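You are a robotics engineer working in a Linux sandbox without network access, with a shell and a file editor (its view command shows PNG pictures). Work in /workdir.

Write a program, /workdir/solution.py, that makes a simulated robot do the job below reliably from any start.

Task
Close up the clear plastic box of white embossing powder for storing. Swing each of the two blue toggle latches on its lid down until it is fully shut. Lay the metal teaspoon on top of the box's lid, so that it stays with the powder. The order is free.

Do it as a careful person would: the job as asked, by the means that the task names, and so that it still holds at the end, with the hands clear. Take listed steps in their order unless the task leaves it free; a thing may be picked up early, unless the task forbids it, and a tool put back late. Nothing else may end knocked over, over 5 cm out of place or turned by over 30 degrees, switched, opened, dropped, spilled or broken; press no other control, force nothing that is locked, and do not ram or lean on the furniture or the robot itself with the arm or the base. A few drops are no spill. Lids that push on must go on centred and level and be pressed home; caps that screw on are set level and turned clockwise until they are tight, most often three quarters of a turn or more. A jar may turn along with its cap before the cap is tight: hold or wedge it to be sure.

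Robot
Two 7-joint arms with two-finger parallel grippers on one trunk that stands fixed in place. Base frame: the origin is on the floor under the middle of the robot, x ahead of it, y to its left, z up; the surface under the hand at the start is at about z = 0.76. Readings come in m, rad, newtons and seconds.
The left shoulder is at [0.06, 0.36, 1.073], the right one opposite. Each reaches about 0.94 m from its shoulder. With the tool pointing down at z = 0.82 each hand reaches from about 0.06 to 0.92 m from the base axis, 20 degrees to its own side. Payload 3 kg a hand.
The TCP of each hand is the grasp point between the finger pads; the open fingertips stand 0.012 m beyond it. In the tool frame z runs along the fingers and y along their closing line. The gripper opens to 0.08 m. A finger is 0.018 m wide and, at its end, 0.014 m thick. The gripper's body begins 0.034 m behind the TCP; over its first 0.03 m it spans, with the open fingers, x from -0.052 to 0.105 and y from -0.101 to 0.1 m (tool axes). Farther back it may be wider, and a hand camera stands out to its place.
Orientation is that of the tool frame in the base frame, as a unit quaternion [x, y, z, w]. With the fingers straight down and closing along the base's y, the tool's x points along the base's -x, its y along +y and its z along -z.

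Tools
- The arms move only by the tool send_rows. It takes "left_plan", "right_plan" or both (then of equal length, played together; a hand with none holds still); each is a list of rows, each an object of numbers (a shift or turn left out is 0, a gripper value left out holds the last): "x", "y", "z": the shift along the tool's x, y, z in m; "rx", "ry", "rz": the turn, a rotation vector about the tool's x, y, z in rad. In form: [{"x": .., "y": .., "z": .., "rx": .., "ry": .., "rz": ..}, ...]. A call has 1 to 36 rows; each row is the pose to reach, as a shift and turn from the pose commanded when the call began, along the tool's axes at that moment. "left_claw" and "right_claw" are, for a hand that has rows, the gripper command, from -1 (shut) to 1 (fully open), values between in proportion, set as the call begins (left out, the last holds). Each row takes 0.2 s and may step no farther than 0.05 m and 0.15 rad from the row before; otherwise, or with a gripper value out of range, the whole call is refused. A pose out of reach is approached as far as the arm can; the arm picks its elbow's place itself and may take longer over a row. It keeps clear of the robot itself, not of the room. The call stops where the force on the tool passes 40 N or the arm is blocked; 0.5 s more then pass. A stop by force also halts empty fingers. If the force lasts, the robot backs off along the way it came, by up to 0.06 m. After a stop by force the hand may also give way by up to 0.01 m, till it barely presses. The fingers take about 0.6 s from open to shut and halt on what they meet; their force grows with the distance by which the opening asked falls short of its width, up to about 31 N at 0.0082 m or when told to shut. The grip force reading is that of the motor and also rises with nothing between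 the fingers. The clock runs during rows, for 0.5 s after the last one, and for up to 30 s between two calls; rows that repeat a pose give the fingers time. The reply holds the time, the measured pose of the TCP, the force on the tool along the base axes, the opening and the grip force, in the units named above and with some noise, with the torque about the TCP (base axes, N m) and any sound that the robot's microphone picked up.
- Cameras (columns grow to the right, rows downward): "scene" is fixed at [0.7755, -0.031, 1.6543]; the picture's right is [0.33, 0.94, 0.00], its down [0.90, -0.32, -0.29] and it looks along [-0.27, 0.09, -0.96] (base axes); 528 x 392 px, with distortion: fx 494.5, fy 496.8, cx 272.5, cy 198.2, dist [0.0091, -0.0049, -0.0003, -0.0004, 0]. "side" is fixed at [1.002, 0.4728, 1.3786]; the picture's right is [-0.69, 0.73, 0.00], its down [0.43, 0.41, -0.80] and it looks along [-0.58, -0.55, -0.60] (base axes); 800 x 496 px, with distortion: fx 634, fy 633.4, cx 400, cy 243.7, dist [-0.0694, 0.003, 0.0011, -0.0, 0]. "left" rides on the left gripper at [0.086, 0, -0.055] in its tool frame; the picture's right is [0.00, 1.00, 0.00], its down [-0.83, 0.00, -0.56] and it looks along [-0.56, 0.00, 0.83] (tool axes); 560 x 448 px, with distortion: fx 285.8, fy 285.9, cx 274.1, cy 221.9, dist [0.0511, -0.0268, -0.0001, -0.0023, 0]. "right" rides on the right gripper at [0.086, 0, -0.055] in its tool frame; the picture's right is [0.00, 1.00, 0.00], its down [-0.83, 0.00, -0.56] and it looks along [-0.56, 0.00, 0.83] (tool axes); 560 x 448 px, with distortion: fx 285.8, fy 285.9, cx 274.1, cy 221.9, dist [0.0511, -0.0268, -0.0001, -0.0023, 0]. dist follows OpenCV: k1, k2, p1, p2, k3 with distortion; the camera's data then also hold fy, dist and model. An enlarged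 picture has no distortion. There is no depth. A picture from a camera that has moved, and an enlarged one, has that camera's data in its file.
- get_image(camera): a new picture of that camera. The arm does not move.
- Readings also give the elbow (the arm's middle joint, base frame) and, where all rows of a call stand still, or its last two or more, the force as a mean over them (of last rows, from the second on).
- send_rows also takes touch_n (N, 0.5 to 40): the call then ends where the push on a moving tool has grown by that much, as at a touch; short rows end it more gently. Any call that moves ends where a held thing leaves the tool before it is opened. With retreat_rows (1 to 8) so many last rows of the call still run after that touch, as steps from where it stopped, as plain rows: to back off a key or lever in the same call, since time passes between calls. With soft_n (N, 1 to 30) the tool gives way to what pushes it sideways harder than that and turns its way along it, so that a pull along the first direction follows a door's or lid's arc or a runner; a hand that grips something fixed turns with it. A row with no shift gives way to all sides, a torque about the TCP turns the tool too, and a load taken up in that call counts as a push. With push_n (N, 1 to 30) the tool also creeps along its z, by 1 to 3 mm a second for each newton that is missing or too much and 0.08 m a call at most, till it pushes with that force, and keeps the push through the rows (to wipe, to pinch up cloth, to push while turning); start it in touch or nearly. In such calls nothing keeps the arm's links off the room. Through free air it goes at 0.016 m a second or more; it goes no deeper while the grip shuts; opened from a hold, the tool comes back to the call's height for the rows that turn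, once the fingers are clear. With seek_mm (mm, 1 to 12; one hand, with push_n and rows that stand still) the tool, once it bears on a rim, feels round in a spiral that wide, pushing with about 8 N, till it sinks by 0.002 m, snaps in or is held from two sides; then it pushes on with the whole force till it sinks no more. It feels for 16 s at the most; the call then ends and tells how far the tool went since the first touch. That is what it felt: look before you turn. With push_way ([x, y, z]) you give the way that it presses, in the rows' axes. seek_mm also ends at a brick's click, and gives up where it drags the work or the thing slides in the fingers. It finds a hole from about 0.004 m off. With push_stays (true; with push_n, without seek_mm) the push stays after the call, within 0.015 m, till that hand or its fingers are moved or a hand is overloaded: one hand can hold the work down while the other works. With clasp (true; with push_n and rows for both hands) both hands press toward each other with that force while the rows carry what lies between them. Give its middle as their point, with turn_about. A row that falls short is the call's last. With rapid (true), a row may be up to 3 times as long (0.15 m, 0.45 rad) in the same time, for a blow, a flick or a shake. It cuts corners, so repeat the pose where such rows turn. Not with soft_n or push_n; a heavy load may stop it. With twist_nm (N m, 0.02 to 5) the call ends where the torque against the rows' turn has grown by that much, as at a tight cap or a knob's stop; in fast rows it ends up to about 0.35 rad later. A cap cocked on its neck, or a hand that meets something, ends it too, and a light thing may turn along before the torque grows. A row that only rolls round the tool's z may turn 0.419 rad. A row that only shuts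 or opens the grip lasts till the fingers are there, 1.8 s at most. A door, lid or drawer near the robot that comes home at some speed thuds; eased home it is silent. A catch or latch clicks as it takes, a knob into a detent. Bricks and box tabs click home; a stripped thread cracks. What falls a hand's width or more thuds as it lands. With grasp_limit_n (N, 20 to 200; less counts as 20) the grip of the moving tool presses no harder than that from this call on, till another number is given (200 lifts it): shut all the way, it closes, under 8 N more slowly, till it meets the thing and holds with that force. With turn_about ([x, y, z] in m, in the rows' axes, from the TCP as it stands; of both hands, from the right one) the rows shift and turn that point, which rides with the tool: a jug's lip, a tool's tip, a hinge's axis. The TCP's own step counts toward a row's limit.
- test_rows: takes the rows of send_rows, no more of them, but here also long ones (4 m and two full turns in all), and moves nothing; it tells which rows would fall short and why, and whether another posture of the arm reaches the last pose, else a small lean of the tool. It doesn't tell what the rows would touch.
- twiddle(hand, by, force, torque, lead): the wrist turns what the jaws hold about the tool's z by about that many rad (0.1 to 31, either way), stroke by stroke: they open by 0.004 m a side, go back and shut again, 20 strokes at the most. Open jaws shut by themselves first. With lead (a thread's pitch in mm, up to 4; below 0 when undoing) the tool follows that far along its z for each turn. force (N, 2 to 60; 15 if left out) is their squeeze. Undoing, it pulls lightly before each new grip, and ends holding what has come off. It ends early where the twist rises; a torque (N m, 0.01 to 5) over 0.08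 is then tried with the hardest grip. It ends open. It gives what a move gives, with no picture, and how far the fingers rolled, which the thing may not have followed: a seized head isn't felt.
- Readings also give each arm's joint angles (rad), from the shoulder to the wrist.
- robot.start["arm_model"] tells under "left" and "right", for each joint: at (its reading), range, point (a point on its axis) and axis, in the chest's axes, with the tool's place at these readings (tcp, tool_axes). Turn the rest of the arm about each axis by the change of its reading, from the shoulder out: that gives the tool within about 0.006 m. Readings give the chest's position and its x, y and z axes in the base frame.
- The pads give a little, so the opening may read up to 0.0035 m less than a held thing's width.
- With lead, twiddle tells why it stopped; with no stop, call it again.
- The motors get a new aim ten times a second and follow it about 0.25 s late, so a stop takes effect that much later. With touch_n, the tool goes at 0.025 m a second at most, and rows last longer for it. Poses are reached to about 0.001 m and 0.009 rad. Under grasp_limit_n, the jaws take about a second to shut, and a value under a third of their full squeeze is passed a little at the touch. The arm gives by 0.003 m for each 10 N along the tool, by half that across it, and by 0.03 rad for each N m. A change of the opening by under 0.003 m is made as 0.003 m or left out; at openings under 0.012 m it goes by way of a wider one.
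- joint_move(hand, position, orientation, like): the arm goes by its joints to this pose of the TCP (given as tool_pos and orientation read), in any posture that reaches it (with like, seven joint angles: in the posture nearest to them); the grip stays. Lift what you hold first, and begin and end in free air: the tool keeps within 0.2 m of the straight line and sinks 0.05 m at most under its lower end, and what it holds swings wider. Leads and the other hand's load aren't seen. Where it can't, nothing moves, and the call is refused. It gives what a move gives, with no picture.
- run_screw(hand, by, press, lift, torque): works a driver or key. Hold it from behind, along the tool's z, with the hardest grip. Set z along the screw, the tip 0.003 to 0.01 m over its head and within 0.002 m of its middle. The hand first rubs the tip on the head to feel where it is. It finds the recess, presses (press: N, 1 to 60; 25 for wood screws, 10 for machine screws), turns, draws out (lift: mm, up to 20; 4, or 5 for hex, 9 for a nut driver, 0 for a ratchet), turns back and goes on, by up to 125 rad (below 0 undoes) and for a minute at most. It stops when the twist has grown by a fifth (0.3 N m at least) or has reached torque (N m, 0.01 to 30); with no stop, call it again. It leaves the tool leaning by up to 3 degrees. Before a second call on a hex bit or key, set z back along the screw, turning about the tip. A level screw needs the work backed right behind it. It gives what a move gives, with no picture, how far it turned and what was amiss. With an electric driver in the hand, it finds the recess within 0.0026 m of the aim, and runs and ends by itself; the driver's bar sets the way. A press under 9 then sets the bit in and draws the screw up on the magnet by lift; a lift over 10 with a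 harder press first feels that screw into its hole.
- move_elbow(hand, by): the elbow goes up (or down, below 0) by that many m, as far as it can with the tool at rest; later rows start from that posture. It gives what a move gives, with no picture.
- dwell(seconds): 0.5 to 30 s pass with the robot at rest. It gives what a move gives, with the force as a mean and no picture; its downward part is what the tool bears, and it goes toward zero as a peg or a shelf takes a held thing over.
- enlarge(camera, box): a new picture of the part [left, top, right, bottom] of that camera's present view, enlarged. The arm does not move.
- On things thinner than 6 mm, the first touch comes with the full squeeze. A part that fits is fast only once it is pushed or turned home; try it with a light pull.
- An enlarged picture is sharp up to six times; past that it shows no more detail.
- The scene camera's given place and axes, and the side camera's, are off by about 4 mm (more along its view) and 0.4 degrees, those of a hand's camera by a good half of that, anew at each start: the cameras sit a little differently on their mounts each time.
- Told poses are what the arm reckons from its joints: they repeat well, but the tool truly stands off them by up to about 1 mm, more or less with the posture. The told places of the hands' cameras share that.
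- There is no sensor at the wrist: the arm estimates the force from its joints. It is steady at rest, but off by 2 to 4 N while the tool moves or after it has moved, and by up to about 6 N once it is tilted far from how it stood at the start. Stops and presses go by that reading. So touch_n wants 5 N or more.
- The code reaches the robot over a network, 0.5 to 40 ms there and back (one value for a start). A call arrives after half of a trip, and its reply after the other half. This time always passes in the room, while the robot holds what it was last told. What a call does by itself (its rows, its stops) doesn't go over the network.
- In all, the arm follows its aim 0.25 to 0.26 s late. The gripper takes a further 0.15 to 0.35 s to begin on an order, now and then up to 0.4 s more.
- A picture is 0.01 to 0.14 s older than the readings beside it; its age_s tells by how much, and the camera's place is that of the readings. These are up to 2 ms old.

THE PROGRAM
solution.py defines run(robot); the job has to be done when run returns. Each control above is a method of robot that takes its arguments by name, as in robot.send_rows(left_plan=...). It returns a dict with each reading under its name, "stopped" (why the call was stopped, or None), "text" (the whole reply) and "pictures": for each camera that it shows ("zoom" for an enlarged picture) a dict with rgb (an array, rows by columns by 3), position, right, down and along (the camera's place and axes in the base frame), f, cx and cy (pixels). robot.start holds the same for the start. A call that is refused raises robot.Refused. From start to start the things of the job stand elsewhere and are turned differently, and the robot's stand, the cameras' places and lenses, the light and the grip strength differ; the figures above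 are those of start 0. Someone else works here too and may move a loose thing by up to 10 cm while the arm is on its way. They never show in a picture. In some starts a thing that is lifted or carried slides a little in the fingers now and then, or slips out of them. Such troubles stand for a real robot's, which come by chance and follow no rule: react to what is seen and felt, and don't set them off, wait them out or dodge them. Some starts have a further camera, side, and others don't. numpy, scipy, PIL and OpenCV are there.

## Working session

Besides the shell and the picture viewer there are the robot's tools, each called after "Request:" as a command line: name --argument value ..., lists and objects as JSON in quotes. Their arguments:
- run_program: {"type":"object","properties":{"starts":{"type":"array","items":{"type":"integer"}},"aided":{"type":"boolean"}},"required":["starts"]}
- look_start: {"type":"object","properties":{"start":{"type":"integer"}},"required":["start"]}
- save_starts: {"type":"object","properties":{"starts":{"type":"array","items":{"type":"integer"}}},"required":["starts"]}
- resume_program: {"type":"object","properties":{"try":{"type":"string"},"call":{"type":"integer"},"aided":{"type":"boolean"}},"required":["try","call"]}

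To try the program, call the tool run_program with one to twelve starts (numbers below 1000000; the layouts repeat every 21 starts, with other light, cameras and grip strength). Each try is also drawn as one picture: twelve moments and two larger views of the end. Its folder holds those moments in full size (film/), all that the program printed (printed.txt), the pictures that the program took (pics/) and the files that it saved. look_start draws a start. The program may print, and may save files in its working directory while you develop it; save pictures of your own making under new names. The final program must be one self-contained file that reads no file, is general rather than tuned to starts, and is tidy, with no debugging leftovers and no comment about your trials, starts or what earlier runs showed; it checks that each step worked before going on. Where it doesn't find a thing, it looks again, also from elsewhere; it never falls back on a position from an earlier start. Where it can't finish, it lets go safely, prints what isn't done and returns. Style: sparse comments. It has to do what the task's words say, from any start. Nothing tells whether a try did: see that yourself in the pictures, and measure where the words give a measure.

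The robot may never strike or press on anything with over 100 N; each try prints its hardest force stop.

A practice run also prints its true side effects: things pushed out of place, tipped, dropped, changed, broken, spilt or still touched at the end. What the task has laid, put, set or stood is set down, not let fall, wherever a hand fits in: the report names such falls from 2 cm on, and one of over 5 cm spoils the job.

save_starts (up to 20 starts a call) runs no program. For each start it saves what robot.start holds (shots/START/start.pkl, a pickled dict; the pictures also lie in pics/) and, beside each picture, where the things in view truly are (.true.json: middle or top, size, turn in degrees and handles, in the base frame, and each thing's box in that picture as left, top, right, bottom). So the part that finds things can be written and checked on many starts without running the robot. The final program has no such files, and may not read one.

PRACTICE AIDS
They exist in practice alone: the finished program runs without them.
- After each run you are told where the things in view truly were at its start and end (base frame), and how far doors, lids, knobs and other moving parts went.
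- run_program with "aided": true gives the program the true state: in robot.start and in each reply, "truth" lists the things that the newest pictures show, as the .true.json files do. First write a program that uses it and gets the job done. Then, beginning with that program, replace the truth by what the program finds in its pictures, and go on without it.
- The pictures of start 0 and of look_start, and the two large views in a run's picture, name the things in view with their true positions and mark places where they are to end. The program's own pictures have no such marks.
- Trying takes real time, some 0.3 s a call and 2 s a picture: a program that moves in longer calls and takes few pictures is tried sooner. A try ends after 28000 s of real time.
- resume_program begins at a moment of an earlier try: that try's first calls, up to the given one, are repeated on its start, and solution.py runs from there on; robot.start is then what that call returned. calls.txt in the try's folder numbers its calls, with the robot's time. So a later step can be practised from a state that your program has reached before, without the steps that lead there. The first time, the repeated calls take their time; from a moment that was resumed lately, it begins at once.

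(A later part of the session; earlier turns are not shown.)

```bash
cd /workdir/dev; cat main.py
```

```text
"""Shuts both latches of the embossing powder box, then lays the teaspoon on its lid."""
from itertools import cycle, filterfalse
from typing import NamedTuple

import cv2
import numpy as np
from scipy.optimize import minimize
from scipy.spatial.transform import Rotation

ATTEMPTS = 16
UP = np.array([0.0, 0.0, 1.0])
TABLE_Z = 0.76
TABLE_MIDDLE, TABLE_HALF = np.array([0.56, 0.0, TABLE_Z]), (0.42, 0.7)

SIDE = {"left": 1, "right": -1}
SHOULDER = {"left": np.array([0.06, 0.36]), "right": np.array([0.06, -0.36])}
FINGERTIP, HALF_FINGER = 0.012, 0.009
TRAVEL_Z, VIEWING_Z = 0.89, 1.0
# Spots (x, y) for the left hand; the right hand's mirror them.
PARKING, SURVEY = (0.5, 0.48), ((0.42, 0.45), (0.42, 0.15), (0.68, 0.15), (0.68, 0.45))
# Outline (y, z; mm) of an open finger on its camera-side face: the black pad and the grey bone behind it.
FINGER_PAD = [(40.1, 7), (49.4, 7), (49.4, -6.2), (48.4, -6.2), (39.6, -14.9), (36.6, -12.5), (36.6, -1)]
FINGER_BONE = [(49.4, 7), (53.1, 7), (53.1, -7), (57.1, -13), (45.1, -20), (39.6, -14.9), (48.4, -6.2), (49.4, -6.2)]

# The box, about the middle of its lid's top.
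LID_HEIGHT, LID_HALF = 0.059, np.array([0.092, 0.07])
GASKET_HALF, GASKET_CORNER, GASKET_DEPTH = np.array([0.087, 0.063]), 0.016, 0.0035
HINGE_REACH, HINGE_DEPTH, LATCH_HALF_WIDTH = 0.0905, 0.001, 0.043
# Flange, plate and hook of a shut latch about its hinge: (outward, sideways, up) ranges in mm.
LATCH_PARTS = [((0.5, 5.3), (-43, 43), (-1.8, -0.3)), ((4.3, 5.5), (-43, 43), (-16.8, -0.3)),
               ((-0.8, 4.5), (-28, 28), (-17, -14.8))]

# The spoon, about the spot under its middle, with the bowl ahead.
SPOON_HALF, SPOON_RISE, BOWL_START, GRASP_SPOT = 0.07, 0.009, 0.022, -0.004
HANDLE_WIDTHS = (0.0035, 0.009)


class Setback(Exception):
    """A step didn't work. hint is where to look next for the thing, if that is known."""

    def __init__(self, why, hint=None):
        super().__init__(why)
        self.hint = hint


# Geometry

def level(angle):
    return np.array([np.cos(angle), np.sin(angle), 0.0])


def wrap(angle, period=2 * np.pi):
    return (angle + period / 2) % period - period / 2


def grid(origin, half, step):
    """Level points about origin, by rows of y and columns of x."""
    x, y = (np.arange(-round(h / step), round(h / step) + 1) * step for h in half)
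    return origin + x[None, :, None] * level(0) + y[:, None, None] * level(np.pi / 2)


class Place(NamedTuple):
    """Where a thing lies: its middle, the direction of its length, and how well it matched."""
    middle: np.ndarray
    yaw: float
    score: float = 0.0

    def axes(self):
        return np.array([level(self.yaw), level(self.yaw + np.pi / 2), UP])

    def points(self, local):
        return self.middle + np.asarray(local) @ self.axes()

    def covers(self, points, half):
        return bool((np.abs((points - self.middle) @ self.axes().T)[..., :2] < half).all())

    def near(self, other, distance):
        """Whether the two lie within distance of each other, and are turned about as little."""
        return (np.linalg.norm((self.middle - other.middle)[:2]) < distance
                and abs(wrap(self.yaw - other.yaw, np.pi)) < 10 * distance)


# Vision

def colour_cast(picture):
    """The tint of a picture that mostly shows the white table."""
    pixels = np.asarray(picture["rgb"], np.float32)[..., :3].reshape(-1, 3)
    pixels = pixels[pixels.max(1) < 250] + 1
    light = pixels[pixels.min(1) >= np.median(pixels.min(1))]
    return np.median(light / light.mean(1, keepdims=True), 0)


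class View:
    """A white-balanced picture and its camera."""

    def __init__(self, picture, cast):
        self.rgb = np.asarray(picture["rgb"], np.float32)[..., :3] / cast
        self.position = np.array(picture["position"], float)
        self.axes = np.column_stack([picture[k] for k in ("right", "down", "along")]).astype(float)
        self.focal = np.array([picture["f"], picture.get("fy", picture["f"])], float)
        self.centre = np.array([picture["cx"], picture["cy"]], float)
        self.dist = np.zeros(5) if picture.get("dist") is None else np.array(picture["dist"], float)
        self.clear = np.ones(self.rgb.shape[:2], np.uint8)

    def project(self, points):
        """Pixels of points; those behind the camera or far outside its view land off the picture."""
        local = (np.asarray(points, float) - self.position) @ self.axes
        depth = np.maximum(local[..., 2], 1e-4)
        x, y = local[..., 0] / depth, local[..., 1] / depth
        k1, k2, p1, p2, k3 = self.dist
        r2 = x * x + y * y
        gain = 1 + r2 * (k1 + r2 * (k2 + r2 * k3))
        bent = np.stack([x * gain + 2 * p1 * x * y + p2 * (r2 + 2 * x * x),
                         y * gain + 2 * p2 * x * y + p1 * (r2 + 2 * y * y)], -1)
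        return np.where((r2 < 2.5)[..., None], bent * self.focal + self.centre, -1e3)

    def silhouette(self, *solids):
        """The pixels covered by convex solids, each given by its corners."""
        drawn = np.zeros(self.clear.shape, np.uint8)
        for corners in solids:
            cv2.fillConvexPoly(drawn, cv2.convexHull(np.int32(np.round(self.project(corners) * 16))), 1, shift=4)
        return drawn > 0

    def hide_fingers(self, tcp, frame, opening):
        outline = ((-0.005, 0.013), (0.016, 0.013), (-0.005, -0.016), (0.005, -0.034), (0.032, -0.027))
        fingers = np.array([[(x, side * (opening / 2 + y), z) for x in (-0.01, 0.01) for y, z in outline]
                            for side in (-1, 1)])
        self.clear[self.silhouette(*(tcp + fingers @ frame.T))] = 0

    def sample(self, image, points):
        """The image's values at a grid of points, and which of them are in sight."""
        pixels = self.project(points).astype(np.float32)
        return (cv2.remap(image, pixels, None, cv2.INTER_LINEAR, borderMode=cv2.BORDER_REPLICATE),
                cv2.remap(self.clear, pixels, None, cv2.INTER_NEAREST) > 0)

    def top_view(self, image, points, step):
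        """Like sample, smoothed so that a coarse grid misses no thin line."""
        nearest = max(self.position[2] - points[0, 0, 2], 0.05)
        return self.sample(cv2.GaussianBlur(image, (0, 0), max(0.4 * step * self.focal[0] / nearest, 0.3)), points)

    def violet(self):
        red, green, blue = np.moveaxis(self.rgb, -1, 0)
        return np.clip((blue - green - 0.6 * np.abs(green - red)) / (blue + 15), 0, 1)


def correlation(a, b):
    a, b = a - a.mean(), b - b.mean()
    return float(a @ b / (np.linalg.norm(a) * np.linalg.norm(b) + 1e-9))


def climb(score, start, steps):
    """The local maximum of score near start, as (argument, value)."""
    start, steps = np.asarray(start, float), np.asarray(steps)
    simplex = np.vstack([np.zeros(len(start)), np.eye(len(start))])
    found = minimize(lambda q: -score(start + q * steps), simplex[0], method="Nelder-Mead",
                     options={"initial_simplex": simplex, "xatol": 0.03, "fatol": 1e-3, "maxfev": 400})
    return start + found.x * steps, -found.fun


def best_matches(layer, plane, pattern, radius, period, count):
    """The places where pattern(along, across), turned any way, best matches a top view of the plane."""
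    spots = grid(np.zeros(3), (radius, radius), plane[0, 1, 0] - plane[0, 0, 0])
    padded = np.pad(np.float32(layer), len(spots) // 2)
    best, best_yaw = np.full(layer.shape, -1.0), np.zeros(layer.shape)
    for yaw in np.arange(0, period, np.radians(4)):
        shape, window = pattern(spots @ level(yaw), spots @ level(yaw + np.pi / 2))
        window = window / window.sum()
        shape = shape - (shape * window).sum()
        kernel = shape * window / np.sqrt((shape ** 2 * window).sum())
        product, mean, square = (cv2.matchTemplate(image, np.float32(weights), cv2.TM_CCORR) for image, weights in
                                 ((padded, kernel), (padded, window), (padded ** 2, window)))
        score = product / np.sqrt(np.maximum(square - mean ** 2, 0) + 0.01)
        best_yaw[score > best] = yaw
        best = np.maximum(best, score)
    places = []
    for _ in range(count):
        at = np.unravel_index(best.argmax(), best.shape)
        places.append(Place(plane[at], best_yaw[at], best[at]))
        best[np.linalg.norm(plane - plane[at], axis=-1) < 0.04] = -1
    return places


def ranked(places, least):
    return sorted((place for place in places if place.score >= least), key=lambda place: -place.score)


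def mount_error(view, tcp, frame):
    """How far a hand's camera sits off its told place (in its own axes), from where it shows the open fingers."""
    spots = [(y, z) for y in np.arange(36, 60, 0.7) for z in np.arange(-20, 9, 0.7)]
    depth = np.array([[cv2.pointPolygonTest(np.float32(outline), spot, True) for spot in spots]
                      for outline in (FINGER_PAD, FINGER_BONE)])
    on_finger = depth.max(0) > 0
    pattern = np.tile(np.clip(depth[1] - depth[0], -1, 1)[on_finger], 2)
    points = np.array([[(9, side * y, z) for y, z in np.array(spots)[on_finger]] for side in (-1, 1)])
    points = tcp + points / 1000 @ frame.T
    shade = np.log(view.rgb.mean(-1) + 20)

    def match(shift):
        return correlation(view.sample(shade, points - view.axes @ shift)[0].ravel(), pattern)

    sideways, ahead = np.arange(-0.006, 0.0061, 0.002), np.arange(-0.012, 0.0121, 0.004)
    first = max(((a, b, c) for a in sideways for b in sideways for c in ahead), key=match)
    shift, score = climb(match, first, 0.001)
    return shift if score > 0.8 else np.zeros(3)


def gasket_distance(along, across):
    beyond = np.abs(np.stack([along, across], -1)) - (GASKET_HALF - GASKET_CORNER)
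    return np.linalg.norm(np.maximum(beyond, 0), axis=-1) + np.minimum(beyond.max(-1), 0) - GASKET_CORNER


def lid_pattern(along, across):
    distance = gasket_distance(along, across)
    latch = (np.abs(across) < LATCH_HALF_WIDTH) & (distance > 0) & (np.abs(along) > GASKET_HALF[0])
    shape = np.maximum(np.exp(-0.5 * (distance / 0.003) ** 2), latch)
    return shape, (distance > -0.03) & (distance < np.where(latch, 0.006, 0.012))


def fit_box(view, guess):
    """The lid's top near a guess, scored by how well the violet gasket under it fits."""
    spots = grid(-GASKET_DEPTH * UP, GASKET_HALF + 0.012, 0.0013).reshape(-1, 3)
    distance = gasket_distance(spots[:, 0], spots[:, 1])
    band = (np.abs(distance) < 0.006) & (np.abs(spots[:, 1]) > LATCH_HALF_WIDTH + 0.004)
    spots, ridge = spots[band][None], np.exp(-0.5 * (distance[band] / 0.002) ** 2)
    violet = np.minimum(view.violet(), 0.35)

    def match(pose):
        values, seen = view.sample(violet, Place(pose[:3], pose[3]).points(spots))
        return correlation(values[seen], ridge[seen[0]]) if seen.mean() > 0.6 else 0.0

    pose, score = climb(match, [*guess.middle, guess.yaw], [0.002, 0.002, 0.002, 0.02])
    return Place(pose[:3], wrap(pose[3], np.pi), score)


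def find_boxes(view, around=None):
    """What looks like the box, best first, anywhere on the table or around a place."""
    step = 0.003
    middle, half = (TABLE_MIDDLE, TABLE_HALF) if around is None else (around.middle, (0.2, 0.2))
    plane = grid(np.array([*middle[:2], TABLE_Z + LID_HEIGHT]), half, step)
    violet, seen = view.top_view(view.violet(), plane - GASKET_DEPTH * UP, step)
    guesses = best_matches(np.minimum(violet / 0.2, 1) * seen, plane, lid_pattern, 0.12, np.pi, 2)
    return ranked((fit_box(view, guess) for guess in guesses), 0.5 if around is None else 0.65)


def latch_is_shut(view, box, outward):
    """Whether the blue patch at the box's outward end looks more like a shut latch than one at any other angle."""
    hinge = box.middle + HINGE_REACH * outward - HINGE_DEPTH * UP
    axes = np.array([outward, np.cross(UP, outward), UP])
    sweep, *parts = (np.array([(r, s, z) for r in rs for s in ss for z in zs]) / 1000 @ axes
                     for rs, ss, zs in [((-6, 20), (-50, 50), (-20, 10))] + LATCH_PARTS)
    blue = (view.violet() > 0.38) & view.silhouette(hinge + sweep)

    def overlap(angle):
        swing = Rotation.from_rotvec(-np.radians(angle) * axes[1])
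        drawn = (view.silhouette(*(hinge + shift * outward + swing.apply(part) for part in parts))
                 for shift in np.linspace(-0.001, 0.001, 5))
        return max(np.count_nonzero(shape & blue) / max(np.count_nonzero(shape | blue), 1) for shape in drawn)

    return overlap(0) > max(0.7, *(overlap(angle) for angle in range(10, 101, 10)))


def spoon_distance(along, across):
    bowl = (np.hypot((along - 0.0455) / 0.0235, across / 0.0145) - 1) * 0.016
    half_width = np.interp(along, [-0.06, 0.015], [0.004, 0.002])
    return np.minimum(bowl, np.hypot(np.maximum(np.abs(along + 0.021) - 0.046, 0), across) - half_width)


def spoon_pattern(along, across):
    distance = spoon_distance(along, across)
    return np.clip(0.8 - distance / 0.003, 0, 1), (distance < 0.014) * np.where(along < BOWL_START, 1.0, 0.5)


def steel(view, plane):
    """A top view by millimetres, how steel-like (grey, glinting, unlike the ground) each spot is, and what is seen."""
    top, seen = view.top_view(view.rgb, plane, 0.001)
    ground = cv2.medianBlur(np.uint8(np.clip(top, 0, 255)), 45)
    apart = np.abs(np.log((np.minimum(top, 255) + 25) / (ground + np.float32(25)))).max(-1)
    shade = np.log(top.mean(-1) + 25)
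    glint = cv2.GaussianBlur(np.abs(shade - cv2.GaussianBlur(shade, (0, 0), 1.2)), (0, 0), 0.8)
    grey = np.clip(2.2 - 10 * np.ptp(top, axis=-1) / (top.max(-1) + 15), 0, 1)
    layer = grey * (0.4 * np.minimum(apart / 0.35, 1) + 0.6 * np.minimum(glint / 0.045, 1))
    layer = cv2.morphologyEx(layer, cv2.MORPH_CLOSE, cv2.getStructuringElement(cv2.MORPH_ELLIPSE, (7, 7)))
    return top, layer * seen, seen


def fit_spoon(view, guess, share_seen=0.6):
    """The spoon near a guess, scored by its shape and marked down for what a steel spoon wouldn't show."""
    around = grid(np.zeros(3), (0.11, 0.05), 0.001)
    around[..., 2] = np.interp(around[..., 0], [-SPOON_HALF, 0.015], [0.004, 0.012])
    top, layer, seen = steel(view, guess.points(around))
    spots = grid(np.zeros(3), (0.09, 0.03), 0.001)
    along, across = spots[..., 0], spots[..., 1]
    shape, window = spoon_pattern(along, across)

    def warp(image, pose):
        cells = (Place(np.array([*pose[:2], 0]), pose[2]).points(spots) - around[0, 0])[..., :2] * 1000
        return cv2.remap(np.float32(image), np.float32(cells), None, cv2.INTER_LINEAR)

    def match(pose):
        used = (window > 0) & (warp(seen, pose) > 0.9)
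        return correlation(warp(layer, pose)[used], shape[used]) if used[window > 0].mean() > share_seen else 0.0

    pose, score = climb(match, np.zeros(3), [0.002, 0.001, 0.02])
    bright, layer, distance = warp(top, pose).mean(-1), warp(layer, pose), spoon_distance(along, across)
    shade = np.log(bright + 25)
    bowl, handle = (distance < 0) & (along > BOWL_START), (distance < 0) & (along < BOWL_START)
    left, right = (np.median(shade[(distance > 0.005) & (distance < 0.012) & (side * across > 0)]) for side in (1, -1))
< truncated lines 309-385 >
...otvec())

    def holds_handle(self, hand):
        return HANDLE_WIDTHS[0] < self.reading[hand + "_grip_width"] < HANDLE_WIDTHS[1]

    def look(self, camera):
        view = View(self.robot.get_image(camera=camera)["pictures"][camera], self.casts[camera])
        if camera in SIDE:
            view.position += view.axes @ self.mount[camera]
            view.hide_fingers(*self.pose(camera), self.reading[camera + "_grip_width"])
        return view

    def line(self, hand, goal, shares):
        """Stands at these shares of the straight way to a goal."""
        start, end = self.stand(hand), goal._replace(heading=easy_heading(hand, goal.position, goal.heading))
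        return [Stand(*(a + (b - a) * share for a, b in zip(start, end))) for share in shares]

    def rows(self, hand, stands):
        start, frame = self.pose(hand)
        steps = [[*frame.T @ (stand.position - start), *Rotation.from_matrix(frame.T @ stand.frame()).as_rotvec()]
                 for stand in stands]
        return [dict(zip(("x", "y", "z", "rx", "ry", "rz"), map(float, step))) for step in steps]

    def reaches(self, first, then):
        """Whether the hands could go to the first goals, and on to the others."""
        ways = {hand: self.line(hand, goal, np.linspace(0.1, 1, 10)) + [then[hand]] for hand, goal in first.items()}
        reply = self.robot.test_rows(**{hand + "_plan": self.rows(hand, way) for hand, way in ways.items()})
        return "short" not in reply["text"]

    def move(self, goals, step=0.04, claw=None, touch=None):
        """Goes straight to the goals and tells whether a touch of that force ended the way."""
        count = 1
        for hand, goal in goals.items():
            start, end = self.line(hand, goal, (0, 1))
            turn = abs(end.heading - start.heading) + np.linalg.norm(end.lean - start.lean)
            count = max(count, np.linalg.norm(end.position - start.position) / step, turn / 0.13)
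        shares = np.linspace(0, 1, int(np.ceil(count)) + 1)[1:]
        ways = {hand: self.line(hand, goal, shares) for hand, goal in goals.items()}
        options = {} if touch is None else {"touch_n": touch}
        if claw is not None:
            options.update({hand + "_claw": claw for hand in goals})
        for first in range(0, len(shares), 24):
            plans = {hand + "_plan": self.rows(hand, way[first:first + 24]) for hand, way in ways.items()}
            self.reading = self.robot.send_rows(**plans, **options)
            stopped = self.reading["stopped"]
            if stopped and touch and "the force" in stopped:
                return True
            if stopped:
                raise Setback(stopped)
        if any(np.linalg.norm(self.pose(hand)[0] - goal.position) > 0.012 for hand, goal in goals.items()):
            raise Setback("a hand fell short of its goal")
        return False

    def lift(self, hand, height, **options):
        return self.move({hand: self.stand(hand).shifted(height * UP)}, **options)

    def claw(self, hand, value):
        self.lift(hand, 0, claw=value)

    def rise(self, height=TRAVEL_Z, step=0.03):
        stands = {hand: self.stand(hand) for hand in SIDE}
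        goals = {hand: stand.shifted((height - stand.position[2]) * UP)
                 for hand, stand in stands.items() if stand.position[2] < height - 0.005}
        if goals:
            self.move(goals, step)

    def park(self, hands=SIDE):
        self.rise()
        goals = {hand: aloft(hand, PARKING, 0) for hand in hands}
        if any(np.linalg.norm(self.pose(hand)[0] - goal.position) > 0.02 for hand, goal in goals.items()):
            self.move(goals, claw=1)

    def views(self):
        """Pictures of the table: from the fixed cameras with the arms aside, then from hands that pass over it."""
        self.park()
        yield from (self.look(camera) for camera in self.casts if camera not in SIDE)
        for spot in SURVEY:
            self.move({hand: aloft(hand, spot, -np.pi / 2) for hand in SIDE}, claw=1)
            yield from map(self.look, SIDE)


# Finding and retrying

def search(views, find, failed=()):
    """The most promising sighting, marked down for failures there; looks on only while it is doubtful."""
    def promise(place):
        return place.score - 0.04 * sum(place.near(other, 0.03) for other in failed)

    seen = []
    for view in views:
        seen += find(view)
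        if any(promise(place) > 0.76 for place in seen):
            break
    return max(seen, key=promise, default=None)


def persist(rig, name, find, attempt, guess=None):
    """Calls attempt(place) till it works, following its hints and searching anew when they lead nowhere."""
    failed = []
    for _ in range(ATTEMPTS):
        guess = guess or search(rig.views(), find, failed)
        if guess is None:
            raise Setback(f"the {name} was not found")
        try:
            return attempt(guess)
        except Setback as setback:
            print(f"Setback: {setback}.")
            failed.append(guess)
            guess = setback.hint if len(failed) % 4 else None
            rig.rise()
    raise Setback(f"{ATTEMPTS} attempts failed")


def confirm(name, sightings, expected, slack):
    """The best sighting of a thing, if that is where it was expected."""
    if not sightings:
        raise Setback(f"the {name} is not in sight")
    if not sightings[0].near(expected, slack):
        raise Setback(f"the {name} is not where it was", sightings[0])
    return sightings[0]


# The latches

def latch_way(box, hand):
    """The way from the box's middle to the latch on that hand's side."""
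    return level(box.yaw % np.pi) * SIDE[hand]


def latch_goals(box, hands, gap, height):
    """The fingers' flanks gap outside the hinges and their tips height above them, the cameras looking inward."""
    goals = {}
    for hand in hands:
        outward = latch_way(box, hand)
        position = box.middle + (HINGE_REACH + gap + HALF_FINGER) * outward + (height - HINGE_DEPTH + FINGERTIP) * UP
        goals[hand] = Stand(position, np.arctan2(-outward[1], -outward[0]))
    return goals


def see_box(rig, hands, expected, slack):
    """The box as the hands see it together (their errors largely cancel), and each one's view and sighting."""
    views = {hand: rig.look(hand) for hand in hands}
    found = {hand: find_boxes(view, expected) for hand, view in views.items()}
    confirm("box", ranked(sum(found.values(), []), 0), expected, slack + 0.004)
    own = {hand: boxes[0] for hand, boxes in found.items() if boxes}
    turn = np.mean([wrap(box.yaw - expected.yaw, np.pi) for box in own.values()])
    box = Place(np.mean([box.middle for box in own.values()], 0), expected.yaw + turn)
    return confirm("box", [box], expected, slack), {hand: (views[hand], own[hand]) for hand in own}


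def press_latches(rig, box, hands, gap):
    """Wipes a finger down past each latch, presses it in toward the box and looks whether it is shut."""
    rig.park([hand for hand in SIDE if hand not in hands])
    rig.move(latch_goals(box, hands, 0, 0.12), claw=1)
    box, _ = see_box(rig, hands, box, 0.03)
    rig.move(latch_goals(box, hands, gap, 0.04))
    see_box(rig, hands, box, 0.005)
    rig.move(latch_goals(box, hands, gap, 0.018), claw=-0.3)
    if not rig.move(latch_goals(box, hands, gap, -0.019), step=0.004, touch=8):
        rig.move(latch_goals(box, hands, 0.002, -0.019), step=0.001, touch=6)
        rig.move(latch_goals(box, hands, gap + 0.004, -0.019), step=0.005)
    rig.rise()
    rig.move(latch_goals(box, hands, 0, 0.12), claw=1)
    box, sights = see_box(rig, hands, box, 0.03)
    for hand in hands:
        if hand not in sights or not latch_is_shut(*sights[hand], latch_way(box, hand)):
            raise Setback(f"the {hand} latch is not seen to be shut", box)
    return box


def shut_latches(rig):
    gaps = cycle((0.0105, 0.0115, 0.0125))

    def attempt(box):
        gap = next(gaps)
        together = rig.reaches(latch_goals(box, SIDE, 0, 0.12), latch_goals(box, SIDE, gap, -0.019))
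        for hands in [list(SIDE)] if together else [[hand] for hand in SIDE]:
            box = press_latches(rig, box, hands, gap)
        return box

    return persist(rig, "box", find_boxes, attempt, search(rig.first_views.values(), find_boxes))


# The spoon

class Grip(NamedTuple):
    """How a hand takes the spoon. It keeps its lean till it lets go, so that the spoon stays level."""
    hand: str
    heading: float
    lean: np.ndarray

    def over(self, place, height):
        """The goal with the lower fingertip height above a place and the fingers closing across it."""
        stand = Stand(place.middle, self.heading + wrap(place.yaw - self.heading, np.pi), self.lean)
        dip = np.abs(self.lean[:2]) @ (0.024, HALF_FINGER)
        return {self.hand: stand.shifted((height + dip) * UP - FINGERTIP * stand.frame()[:, 2])}

    def opening(self):
        return -0.5 if self.lean.any() else 0.0


def grasp_spot(spoon):
    return spoon._replace(middle=spoon.points([GRASP_SPOT, 0, 0]))


def lean_from(box, spoon):
    """The turn that tips a hand at the spoon away from the box, so that its body clears the lid."""
    beside = box.axes()[:2] @ (spoon.middle - box.middle)
    away = (beside - np.clip(beside, -LID_HALF, LID_HALF)) @ box.axes()[:2]
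    gap = np.linalg.norm(away)
    return np.cross(UP, away / gap) * min(0.014 / (gap + 0.024), 0.25) if 0 < gap < 0.13 else np.zeros(3)


def choose_grip(rig, spoon, box, misses):
    """A grip that reaches the spoon. After misses: from its other end, or leaning past what may be in the way."""
    flip, roll = ((0, 0), (np.pi, 0), (0, 0.2), (0, -0.2))[misses // 2 % 4]
    lean = lean_from(box, grasp_spot(spoon))
    for hand in sorted(SIDE, key=lambda hand: abs(np.linalg.norm(spoon.middle[:2] - SHOULDER[hand]) - 0.5)):
        rig.park([other for other in SIDE if other != hand])
        for turn in (flip, flip + np.pi):
            heading = easy_heading(hand, spoon.middle, spoon.yaw, np.pi) + turn
            grip = Grip(hand, heading, lean @ down_frame(heading) if lean.any() else np.array([roll, 0.0, 0.0]))
            if rig.reaches(grip.over(spoon, 0.12), grip.over(spoon, 0)):
                return grip
    raise Setback("the spoon is out of reach")


def lower(rig, grip, place, lowest):
    """Lowers the hand ever more slowly, to that height over a place or till it touches; tells the height reached."""
    for height, step, touch in ((0.019, 0.004, 8), (0.006, 0.002, 8), (lowest, 0.0007, 6)):
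        if rig.move(grip.over(place, height), step=step, touch=touch):
            break
    return rig.pose(grip.hand)[0][2] - grip.over(place, 0)[grip.hand].position[2]


def check_spoon(rig, grip, spoon):
    seen = fit_spoon(rig.look(grip.hand), spoon, share_seen=0.35)
    if seen.score < 0.3 or not seen.near(spoon, 0.012):
        raise Setback("the spoon is not where it was", spoon)


def pick_up(rig, grip, spoon):
    """Closes the fingers on the spoon's handle, with fresh looks on the way down."""
    rig.move(grip.over(grasp_spot(spoon), 0.07), claw=grip.opening())
    check_spoon(rig, grip, spoon)
    if lower(rig, grip, grasp_spot(spoon), 0.0015) > 0.007:
        raise Setback("the fingers did not get down beside the spoon", spoon)
    check_spoon(rig, grip, spoon)
    rig.claw(grip.hand, -1)
    if not rig.holds_handle(grip.hand):
        rig.claw(grip.hand, grip.opening())
        raise Setback("the fingers did not close on the handle", spoon)


def let_go(rig, grip):
    rig.claw(grip.hand, -0.5)
    rig.lift(grip.hand, 0.03, step=0.01)


def set_on_lid(rig, grip, box):
    """Carries the held spoon to the middle of the lid, lowers it till it bears there and lets go."""
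    grip = grip._replace(heading=easy_heading(grip.hand, box.middle, box.yaw, np.pi))
    for _ in range(5):
        above = grip.over(box, 0.03)
        rig.rise(above[grip.hand].position[2], step=0.015)
        rig.move(above, step=0.025)
        found = find_boxes(rig.look(grip.hand), box)
        if not found:
            rig.lift(grip.hand, 0.08, step=0.02)
            found = find_boxes(rig.look(grip.hand), box)
        if not found:
            break
        steady = found[0].near(box, 0.008)
        box = Place(np.array([*found[0].middle[:2], box.middle[2]]), found[0].yaw)
        if steady and abs(lower(rig, grip, box, -0.01)) < 0.007:
            found = find_boxes(rig.look(grip.hand), box)
            if found and found[0].near(box, 0.015) and rig.holds_handle(grip.hand):
                let_go(rig, grip)
                return box
    raise Setback("the spoon could not be set on the lid")


def put_back(rig, grip, spoon):
    rig.rise()
    rig.move(grip.over(grasp_spot(spoon), 0.09), step=0.025)
    lower(rig, grip, grasp_spot(spoon), 0.0015)
    let_go(rig, grip)


def check_laid(rig, hand, box):
    rig.move({hand: Stand(box.middle + 0.13 * UP, rig.stand(hand).heading)}, claw=1)
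    view = rig.look(hand)
    box = (find_boxes(view, box) or [box])[0]
    spoons = ranked(spoons_on(view, box.middle, LID_HALF + 0.02, 3), 0.5)
    ends = [[-SPOON_HALF, 0, 0], [SPOON_HALF, 0, 0]]
    if not any(spoon.near(box, 0.035) and box.covers(spoon.points(ends), LID_HALF) for spoon in spoons):
        raise Setback("the spoon is not seen to lie well on the lid", box)


def lay_spoon(rig, box):
    misses = 0

    def attempt(guess):
        nonlocal box, misses
        grip = choose_grip(rig, guess, box, misses)
        rig.move(grip.over(guess, 0.12), claw=1)
        spoon = confirm("spoon", find_spoons(rig.look(grip.hand), box, guess), guess, 0.03)
        misses += 1
        pick_up(rig, grip, spoon)
        misses = 0
        try:
            box = set_on_lid(rig, grip, box)
        except Setback as setback:
            if not rig.holds_handle(grip.hand):
                stand = rig.stand(grip.hand)
                below = box.middle[2] if box.covers(stand.position, LID_HALF) else TABLE_Z
                raise Setback("the spoon slipped out", Place(np.array([*stand.position[:2], below]), stand.heading))
            put_back(rig, grip, spoon)
            box = search(rig.views(), find_boxes) or box
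            raise Setback(str(setback), spoon)
        check_laid(rig, grip.hand, box)

    persist(rig, "spoon", lambda view: find_spoons(view, box), attempt)


def run(robot):
    rig = Rig(robot)
    undone = ["shutting the latches", "laying the spoon on the lid"]
    try:
        box = shut_latches(rig)
        undone.pop(0)
        lay_spoon(rig, box)
        undone.pop(0)
    except (Setback, robot.Refused) as trouble:
        print(f"Not done: {' and '.join(undone)} ({trouble}).")
    try:
        rig.park()
    except (Setback, robot.Refused) as trouble:
        print(f"The hands are not parked ({trouble}).")
    if not undone:
        print("Done: both latches are shut and the spoon lies on the lid.")
```

```bash
cd /workdir/dev; ls; cat build.sh; cat devtail.py; cat st.sh; cat sc.py; cat prop.py; cat drop.py
```

```text
E.pkl
base.pkl
build.sh
cands.pkl
core.py
data.py
devtail.py
drop.py
feats.pkl
hv.py
main.py
main_v1.py
p1.py
p2.py
p3.py
prop.py
rect.py
refit.pkl
sc.py
scenes0.png
scenes1.png
sh.py
sides.png
st.sh
summ.py
t1.py
t10.py
t11.py
t12.py
t13.py
t14.py
t15.py
t16.py
t17.py
t18.py
t19.py
t2.py
t20.py
t21.py
t22.py
t23.py
t24.py
t3.py
t4.py
t5.py
t6.py
t7.py
t8.py
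t9.py
v.png
#!/bin/sh
cd /workdir/dev
if [ "$1" = final ]; then cp main.py ../solution.py; else cat main.py devtail.py $1 > ../solution.py; fi


# ---- development logging ----
import functools as _ft, time as _t
_log = open("log.txt", "w", buffering=1)
np.set_printoptions(precision=4, suppress=True, linewidth=200)
def _fmt(r):
    if isinstance(r, Place): return "(%.4f %.4f %.4f %.1f s%.2f)" % (*r.middle, np.degrees(r.yaw), r.score)
    if isinstance(r, list): return " ".join(map(_fmt, r))
    return str(r)
_depth = [0]
def _wrap(name):
    f = globals()[name]
    @_ft.wraps(f)
    def g(*a, **k):
        _depth[0] += 1; t = _t.process_time()
        try: r = f(*a, **k)
        finally: _depth[0] -= 1
        if _depth[0] == 0: print(" ", name, _fmt(r), "%.1fs" % (_t.process_time() - t), file=_log)
        return r
    globals()[name] = g
for _n in ("find_boxes", "find_spoons", "fit_spoon", "latch_is_shut", "mount_error"): _wrap(_n)
_move, _look, _reaches = Rig.move, Rig.look, Rig.reaches
def _m(self, goals, *a, **k):
    try: return _move(self, goals, *a, **k)
    finally:
        r = self.reading
        print("move t=%.1f" % r["clock"], k, *["%s %s err %s w%.4f F%s" % (h[0], self.pose(h)[0], np.round((self.pose(h)[0] - goals[h].position) * 1000, 1), r[h + "_grip_width"], np.round(r[h + "_ft_force"], 1)) for h in goals], (r.get("stopped") or "")[:90], r.get("heard") or "", file=_log)
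def _l(self, c):
    print("look", c, file=_log); return _look(self, c)
def _r(self, *g):
    r = _reaches(self, *g); print("reaches", {h: (round(np.degrees(x.heading)), x.lean) for h, x in g[0].items()}, r, file=_log); return r
Rig.move, Rig.look, Rig.reaches = _m, _l, _r

_Sinit = Setback.__init__
def _si(self, why, hint=None):
    _Sinit(self, why, hint); print("SETBACK", why[:80], file=_log)
Setback.__init__ = _si
#!/bin/sh
for d in /workdir/runs/$1*; do echo "$(basename $d): $(tr '\n' '|' < $d/printed.txt | cut -c1-400)"; grep "left the tool\|passed its" $d/log.txt | cut -c1-110; done
TRIALS=8; DY=25

import pickle
def _sp(robot, box, tag=None):
    r = robot.get_image(camera="scene"); t = {x["name"]: x for x in r["truth"]}; s = t.get("teaspoon")
    if s is None: return None, "unseen"
    if tag: pickle.dump((r["pictures"]["scene"], robot.start["pictures"]["scene"], s, tuple(box)), open(tag + ".pkl", "wb"))
    c = np.array(s["centre"]); loc = box.axes() @ (c - box.middle)
    return s, "%s z%.3f yaw %.0f tilt %s" % (np.round(loc[:2], 3), c[2], np.degrees(wrap(np.radians(s["yaw"]) - box.yaw, np.pi)), s.get("tilt"))
def nudge(rig, box, spoon):
    outward = max((level(spoon.yaw), -level(spoon.yaw)), key=lambda way: way @ (spoon.middle - box.middle))
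    line = spoon.middle + np.arange(-0.1, 0.1, 0.002)[:, None] * outward
    edge = next(p for p in line[::-1] if box.covers(p, LID_HALF)); edge[2] = box.middle[2]
    hand = min(SIDE, key=lambda hand: np.linalg.norm(edge[:2] - SHOULDER[hand]))
    heading = easy_heading(hand, edge, spoon.yaw, np.pi)
    at = lambda d, h: {hand: Stand(edge + d * outward + (h + FINGERTIP) * UP, heading)}
    rig.move(at(-0.075, 0.07), claw=-1)
    rig.move(at(-0.075, 0.003), step=0.004, touch=8)
    rig.move(at(0.015, 0.003), step=0.004, touch=8)
def run(robot):
    rig = Rig(robot); box = shut_latches(rig); box = box._replace(yaw=wrap(box.yaw, np.pi))
    rng = np.random.default_rng(int(abs(robot.start["left_tool_pos"][0]) * 1e4)); rig.park()
    for n in range(TRIALS):
        lx, e, dyaw = rng.uniform(-0.04, 0.04), rng.uniform(0.0, 0.03), rng.uniform(-DY, DY)
        print("=== scenario", n, file=_log)
        count = [0]
        def att(guess):
            count[0] += 1
            if count[0] > 6: raise RuntimeError("no pick")
            grip = choose_grip(rig, guess, box, count[0] - 1)
            rig.move(grip.over(guess, 0.12), claw=1)
            spoon = confirm("spoon", find_spoons(rig.look(grip.hand), box, guess), guess, 0.03)
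            pick_up(rig, grip, spoon); return grip
        s, _ = _sp(robot, box); c = np.array(s["centre"]); c[2] = box.middle[2] if c[2] > 0.8 else 0.76
        grip = persist(rig, "spoon", lambda v: find_spoons(v, box), att, Place(c, np.radians(s["yaw"])))
        p = box.points([lx, -0.07 - e, 0]); t = Place(p, box.yaw + np.radians(dyaw))
        grip = grip._replace(heading=easy_heading(grip.hand, p, t.yaw, np.pi))
        try:
            rig.rise(0.862); rig.move(grip.over(t, 0.03), step=0.025)
        except Setback: pass
        rig.claw(grip.hand, -0.5); rig.park()
        s, text = _sp(robot, box, "d%d" % n); print("drop e=%.3f yaw %.0f ->" % (e, dyaw), text)
        for k in range(3):
            if not 0.778 < s["centre"][2] < 0.822: break
            nudge(rig, box, Place(np.array(s["centre"]), np.radians(s["yaw"]))); rig.park()
            s, text = _sp(robot, box); print("   nudged ->", text)

def _truth(robot):
    t = {x["name"]: x for x in robot.get_image(camera="scene")["truth"]}
    return t
def _rel(robot, box):
    t = _truth(robot); s = t.get("teaspoon")
    if s is None: return "unseen"
    b = t["powder box lid"]
    c = np.array(s["centre"]); loc = box.axes() @ (c - box.middle)
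    return "spoon local %s z %.3f yaw %.0f tilt %s | box off %s" % (np.round(loc[:2], 3), c[2], np.degrees(wrap(np.radians(s["yaw"]) - box.yaw, np.pi)), s.get("tilt"), np.round(np.array(b["centre"][:2]) - box.middle[:2], 3))
def run(robot):
    rig = Rig(robot); box = shut_latches(rig); box = box._replace(yaw=wrap(box.yaw, np.pi))
    first = True
    for lx, ly, dyaw, h in SCENARIOS:
        print("=== scenario", lx, ly, dyaw, h, file=_log)
        def att(guess):
            grip = choose_grip(rig, guess, box, 0)
            rig.move(grip.over(guess, 0.12), claw=1)
            spoon = confirm("spoon", find_spoons(rig.look(grip.hand), box, guess), guess, 0.03)
            pick_up(rig, grip, spoon); return grip
        grip = persist(rig, "spoon", lambda v: find_spoons(v, box), att, None if first else box); first = False
        p = box.points([lx, ly, 0]); p[2] = 0.763
        t = Place(p, box.yaw + np.radians(dyaw))
        grip = grip._replace(heading=easy_heading(grip.hand, p, t.yaw, np.pi))
        rig.rise(0.862); rig.move(grip.over(t, 0.086), step=0.025)
        if h < 0.086: rig.move(grip.over(t, h), step=0.004, touch=8)
        rig.claw(grip.hand, -0.5); rig.park()
        print((lx, ly, dyaw, h), _rel(robot, box)); print("--- lay", file=_log); t0 = rig.reading["clock"]
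        try: lay_spoon(rig, box); ok = "OK"
        except Setback as e: ok = "FAILED " + str(e)
        rig.park(); print("  ->", ok, "%.0fs" % (rig.reading["clock"] - t0), _rel(robot, box))
        if ok != "OK": break
```

```bash
cd /workdir/dev; sed -n 300,392p main.py; ls ../runs | tail -30
```

```text
        used = (window > 0) & (warp(seen, pose) > 0.9)
        return correlation(warp(layer, pose)[used], shape[used]) if used[window > 0].mean() > share_seen else 0.0

    pose, score = climb(match, np.zeros(3), [0.002, 0.001, 0.02])
    bright, layer, distance = warp(top, pose).mean(-1), warp(layer, pose), spoon_distance(along, across)
    shade = np.log(bright + 25)
    bowl, handle = (distance < 0) & (along > BOWL_START), (distance < 0) & (along < BOWL_START)
    left, right = (np.median(shade[(distance > 0.005) & (distance < 0.012) & (side * across > 0)]) for side in (1, -1))
    faults = [0.55 - layer[bowl].mean(), 0.4 - layer[handle].mean(),
              0.55 - np.median(bright[bowl]) / np.median(view.rgb),
              2 * (abs(shade[bowl & (distance < -0.003)].std() - 0.22) - 0.08),
              0.5 * (abs(left - right) - 0.25)]
    return Place(guess.points([*pose[:2], 0]), wrap(guess.yaw + pose[2]), score - np.maximum(faults, 0).sum())


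def spoons_on(view, middle, half, count):
    plane = grid(middle, half, 0.001)
    layer = cv2.blur(steel(view, plane + SPOON_RISE * UP)[1], (3, 3))
    guesses = best_matches(layer[::2, ::2], plane[::2, ::2], spoon_pattern, 0.086, 2 * np.pi, count)
    return [fit_spoon(view, guess) for guess in guesses]


def find_spoons(view, box, around=None):
    """What looks like the spoon, best first: on the lid, and anywhere on the table or around a place."""
    middle, half = (TABLE_MIDDLE, TABLE_HALF) if around is None else (around.middle, (0.2, 0.2))
    on_table = spoons_on(view, np.array([*middle[:2], TABLE_Z]), half, 8 if around is None else 4)
    on_lid = spoons_on(view, box.middle, LID_HALF + 0.02, 3)

    def in_line_with_lid(spoon):
        sight = view.position - spoon.middle
        return box.covers(spoon.middle + sight * (box.middle[2] - spoon.middle[2]) / sight[2], LID_HALF)

    return ranked([*filterfalse(in_line_with_lid, on_table), *filter(in_line_with_lid, on_lid)], 0.64)


# Motion

def down_frame(heading):
    """The tool pointing down, its camera looking along heading."""
    return np.column_stack([-level(heading), level(heading + np.pi / 2), -UP])


def easy_heading(hand, position, heading, period=2 * np.pi):
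    """The heading, give or take whole periods, that lies nearest to the middle of the wrist's range."""
    x, y = position[:2] - SHOULDER[hand]
    middle = np.arctan2(y, x) - SIDE[hand] * np.pi / 4
    return middle + wrap(heading - middle, period)


class Stand(NamedTuple):
    """A hand's TCP, its heading, and its lean from straight down as a turn in its own axes."""
    position: np.ndarray
    heading: float
    lean: np.ndarray = np.zeros(3)

    def frame(self):
        return down_frame(self.heading) @ Rotation.from_rotvec(self.lean).as_matrix()

    def shifted(self, by):
        return self._replace(position=self.position + by)


def aloft(hand, spot, heading):
    return Stand(np.array([spot[0], SIDE[hand] * spot[1], VIEWING_Z]), SIDE[hand] * heading)


class Rig:
    """The robot with its hands pointing down. Goals are {hand: Stand}."""

    def __init__(self, robot):
        self.robot, self.reading = robot, robot.start
        pictures = robot.start["pictures"]
        self.casts = {camera: colour_cast(picture) for camera, picture in pictures.items()}
        self.first_views = {camera: View(picture, self.casts[camera]) for camera, picture in pictures.items()}
        self.mount = {hand: mount_error(self.first_views[hand], *self.pose(hand)) for hand in SIDE}

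    def pose(self, hand):
        return (np.array(self.reading[hand + "_tool_pos"], float),
                Rotation.from_quat(self.reading[hand + "_orientation"]).as_matrix())

    def stand(self, hand):
        position, frame = self.pose(hand)
        x, y = self.reading[hand + "_orientation"][:2]
        heading = easy_heading(hand, position, 2 * np.arctan2(-x, y))
        return Stand(position, heading, Rotation.from_matrix(down_frame(heading).T @ frame).as_rotvec())

    def holds_handle(self, hand):
        return HANDLE_WIDTHS[0] < self.reading[hand + "_grip_width"] < HANDLE_WIDTHS[1]

    def look(self, camera):
        view = View(self.robot.get_image(camera=camera)["pictures"][camera], self.casts[camera])
        if camera in SIDE:
            view.position += view.axes @ self.mount[camera]
010_start100
010_start101
011_start102
011_start103
011_start104
011_start105
011_start106
011_start107
011_start108
011_start109
011_start110
011_start111
012_start103
013_start102
014_start2
015_start4
016_start103
016_start112
016_start113
016_start114
016_start115
016_start116
016_start117
016_start118
016_start119
016_start120
016_start121
016_start122
017_start5
017_start7
```

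```bash
cd /workdir/dev; ./build.sh; python -c "import ast;ast.parse(open('../solution.py').read())"; tail -5 ../solution.py; awk 'length>120' main.py | wc -l
```

```text
_Sinit = Setback.__init__
def _si(self, why, hint=None):
    _Sinit(self, why, hint); print("SETBACK", why[:80], file=_log)
Setback.__init__ = _si
0
```

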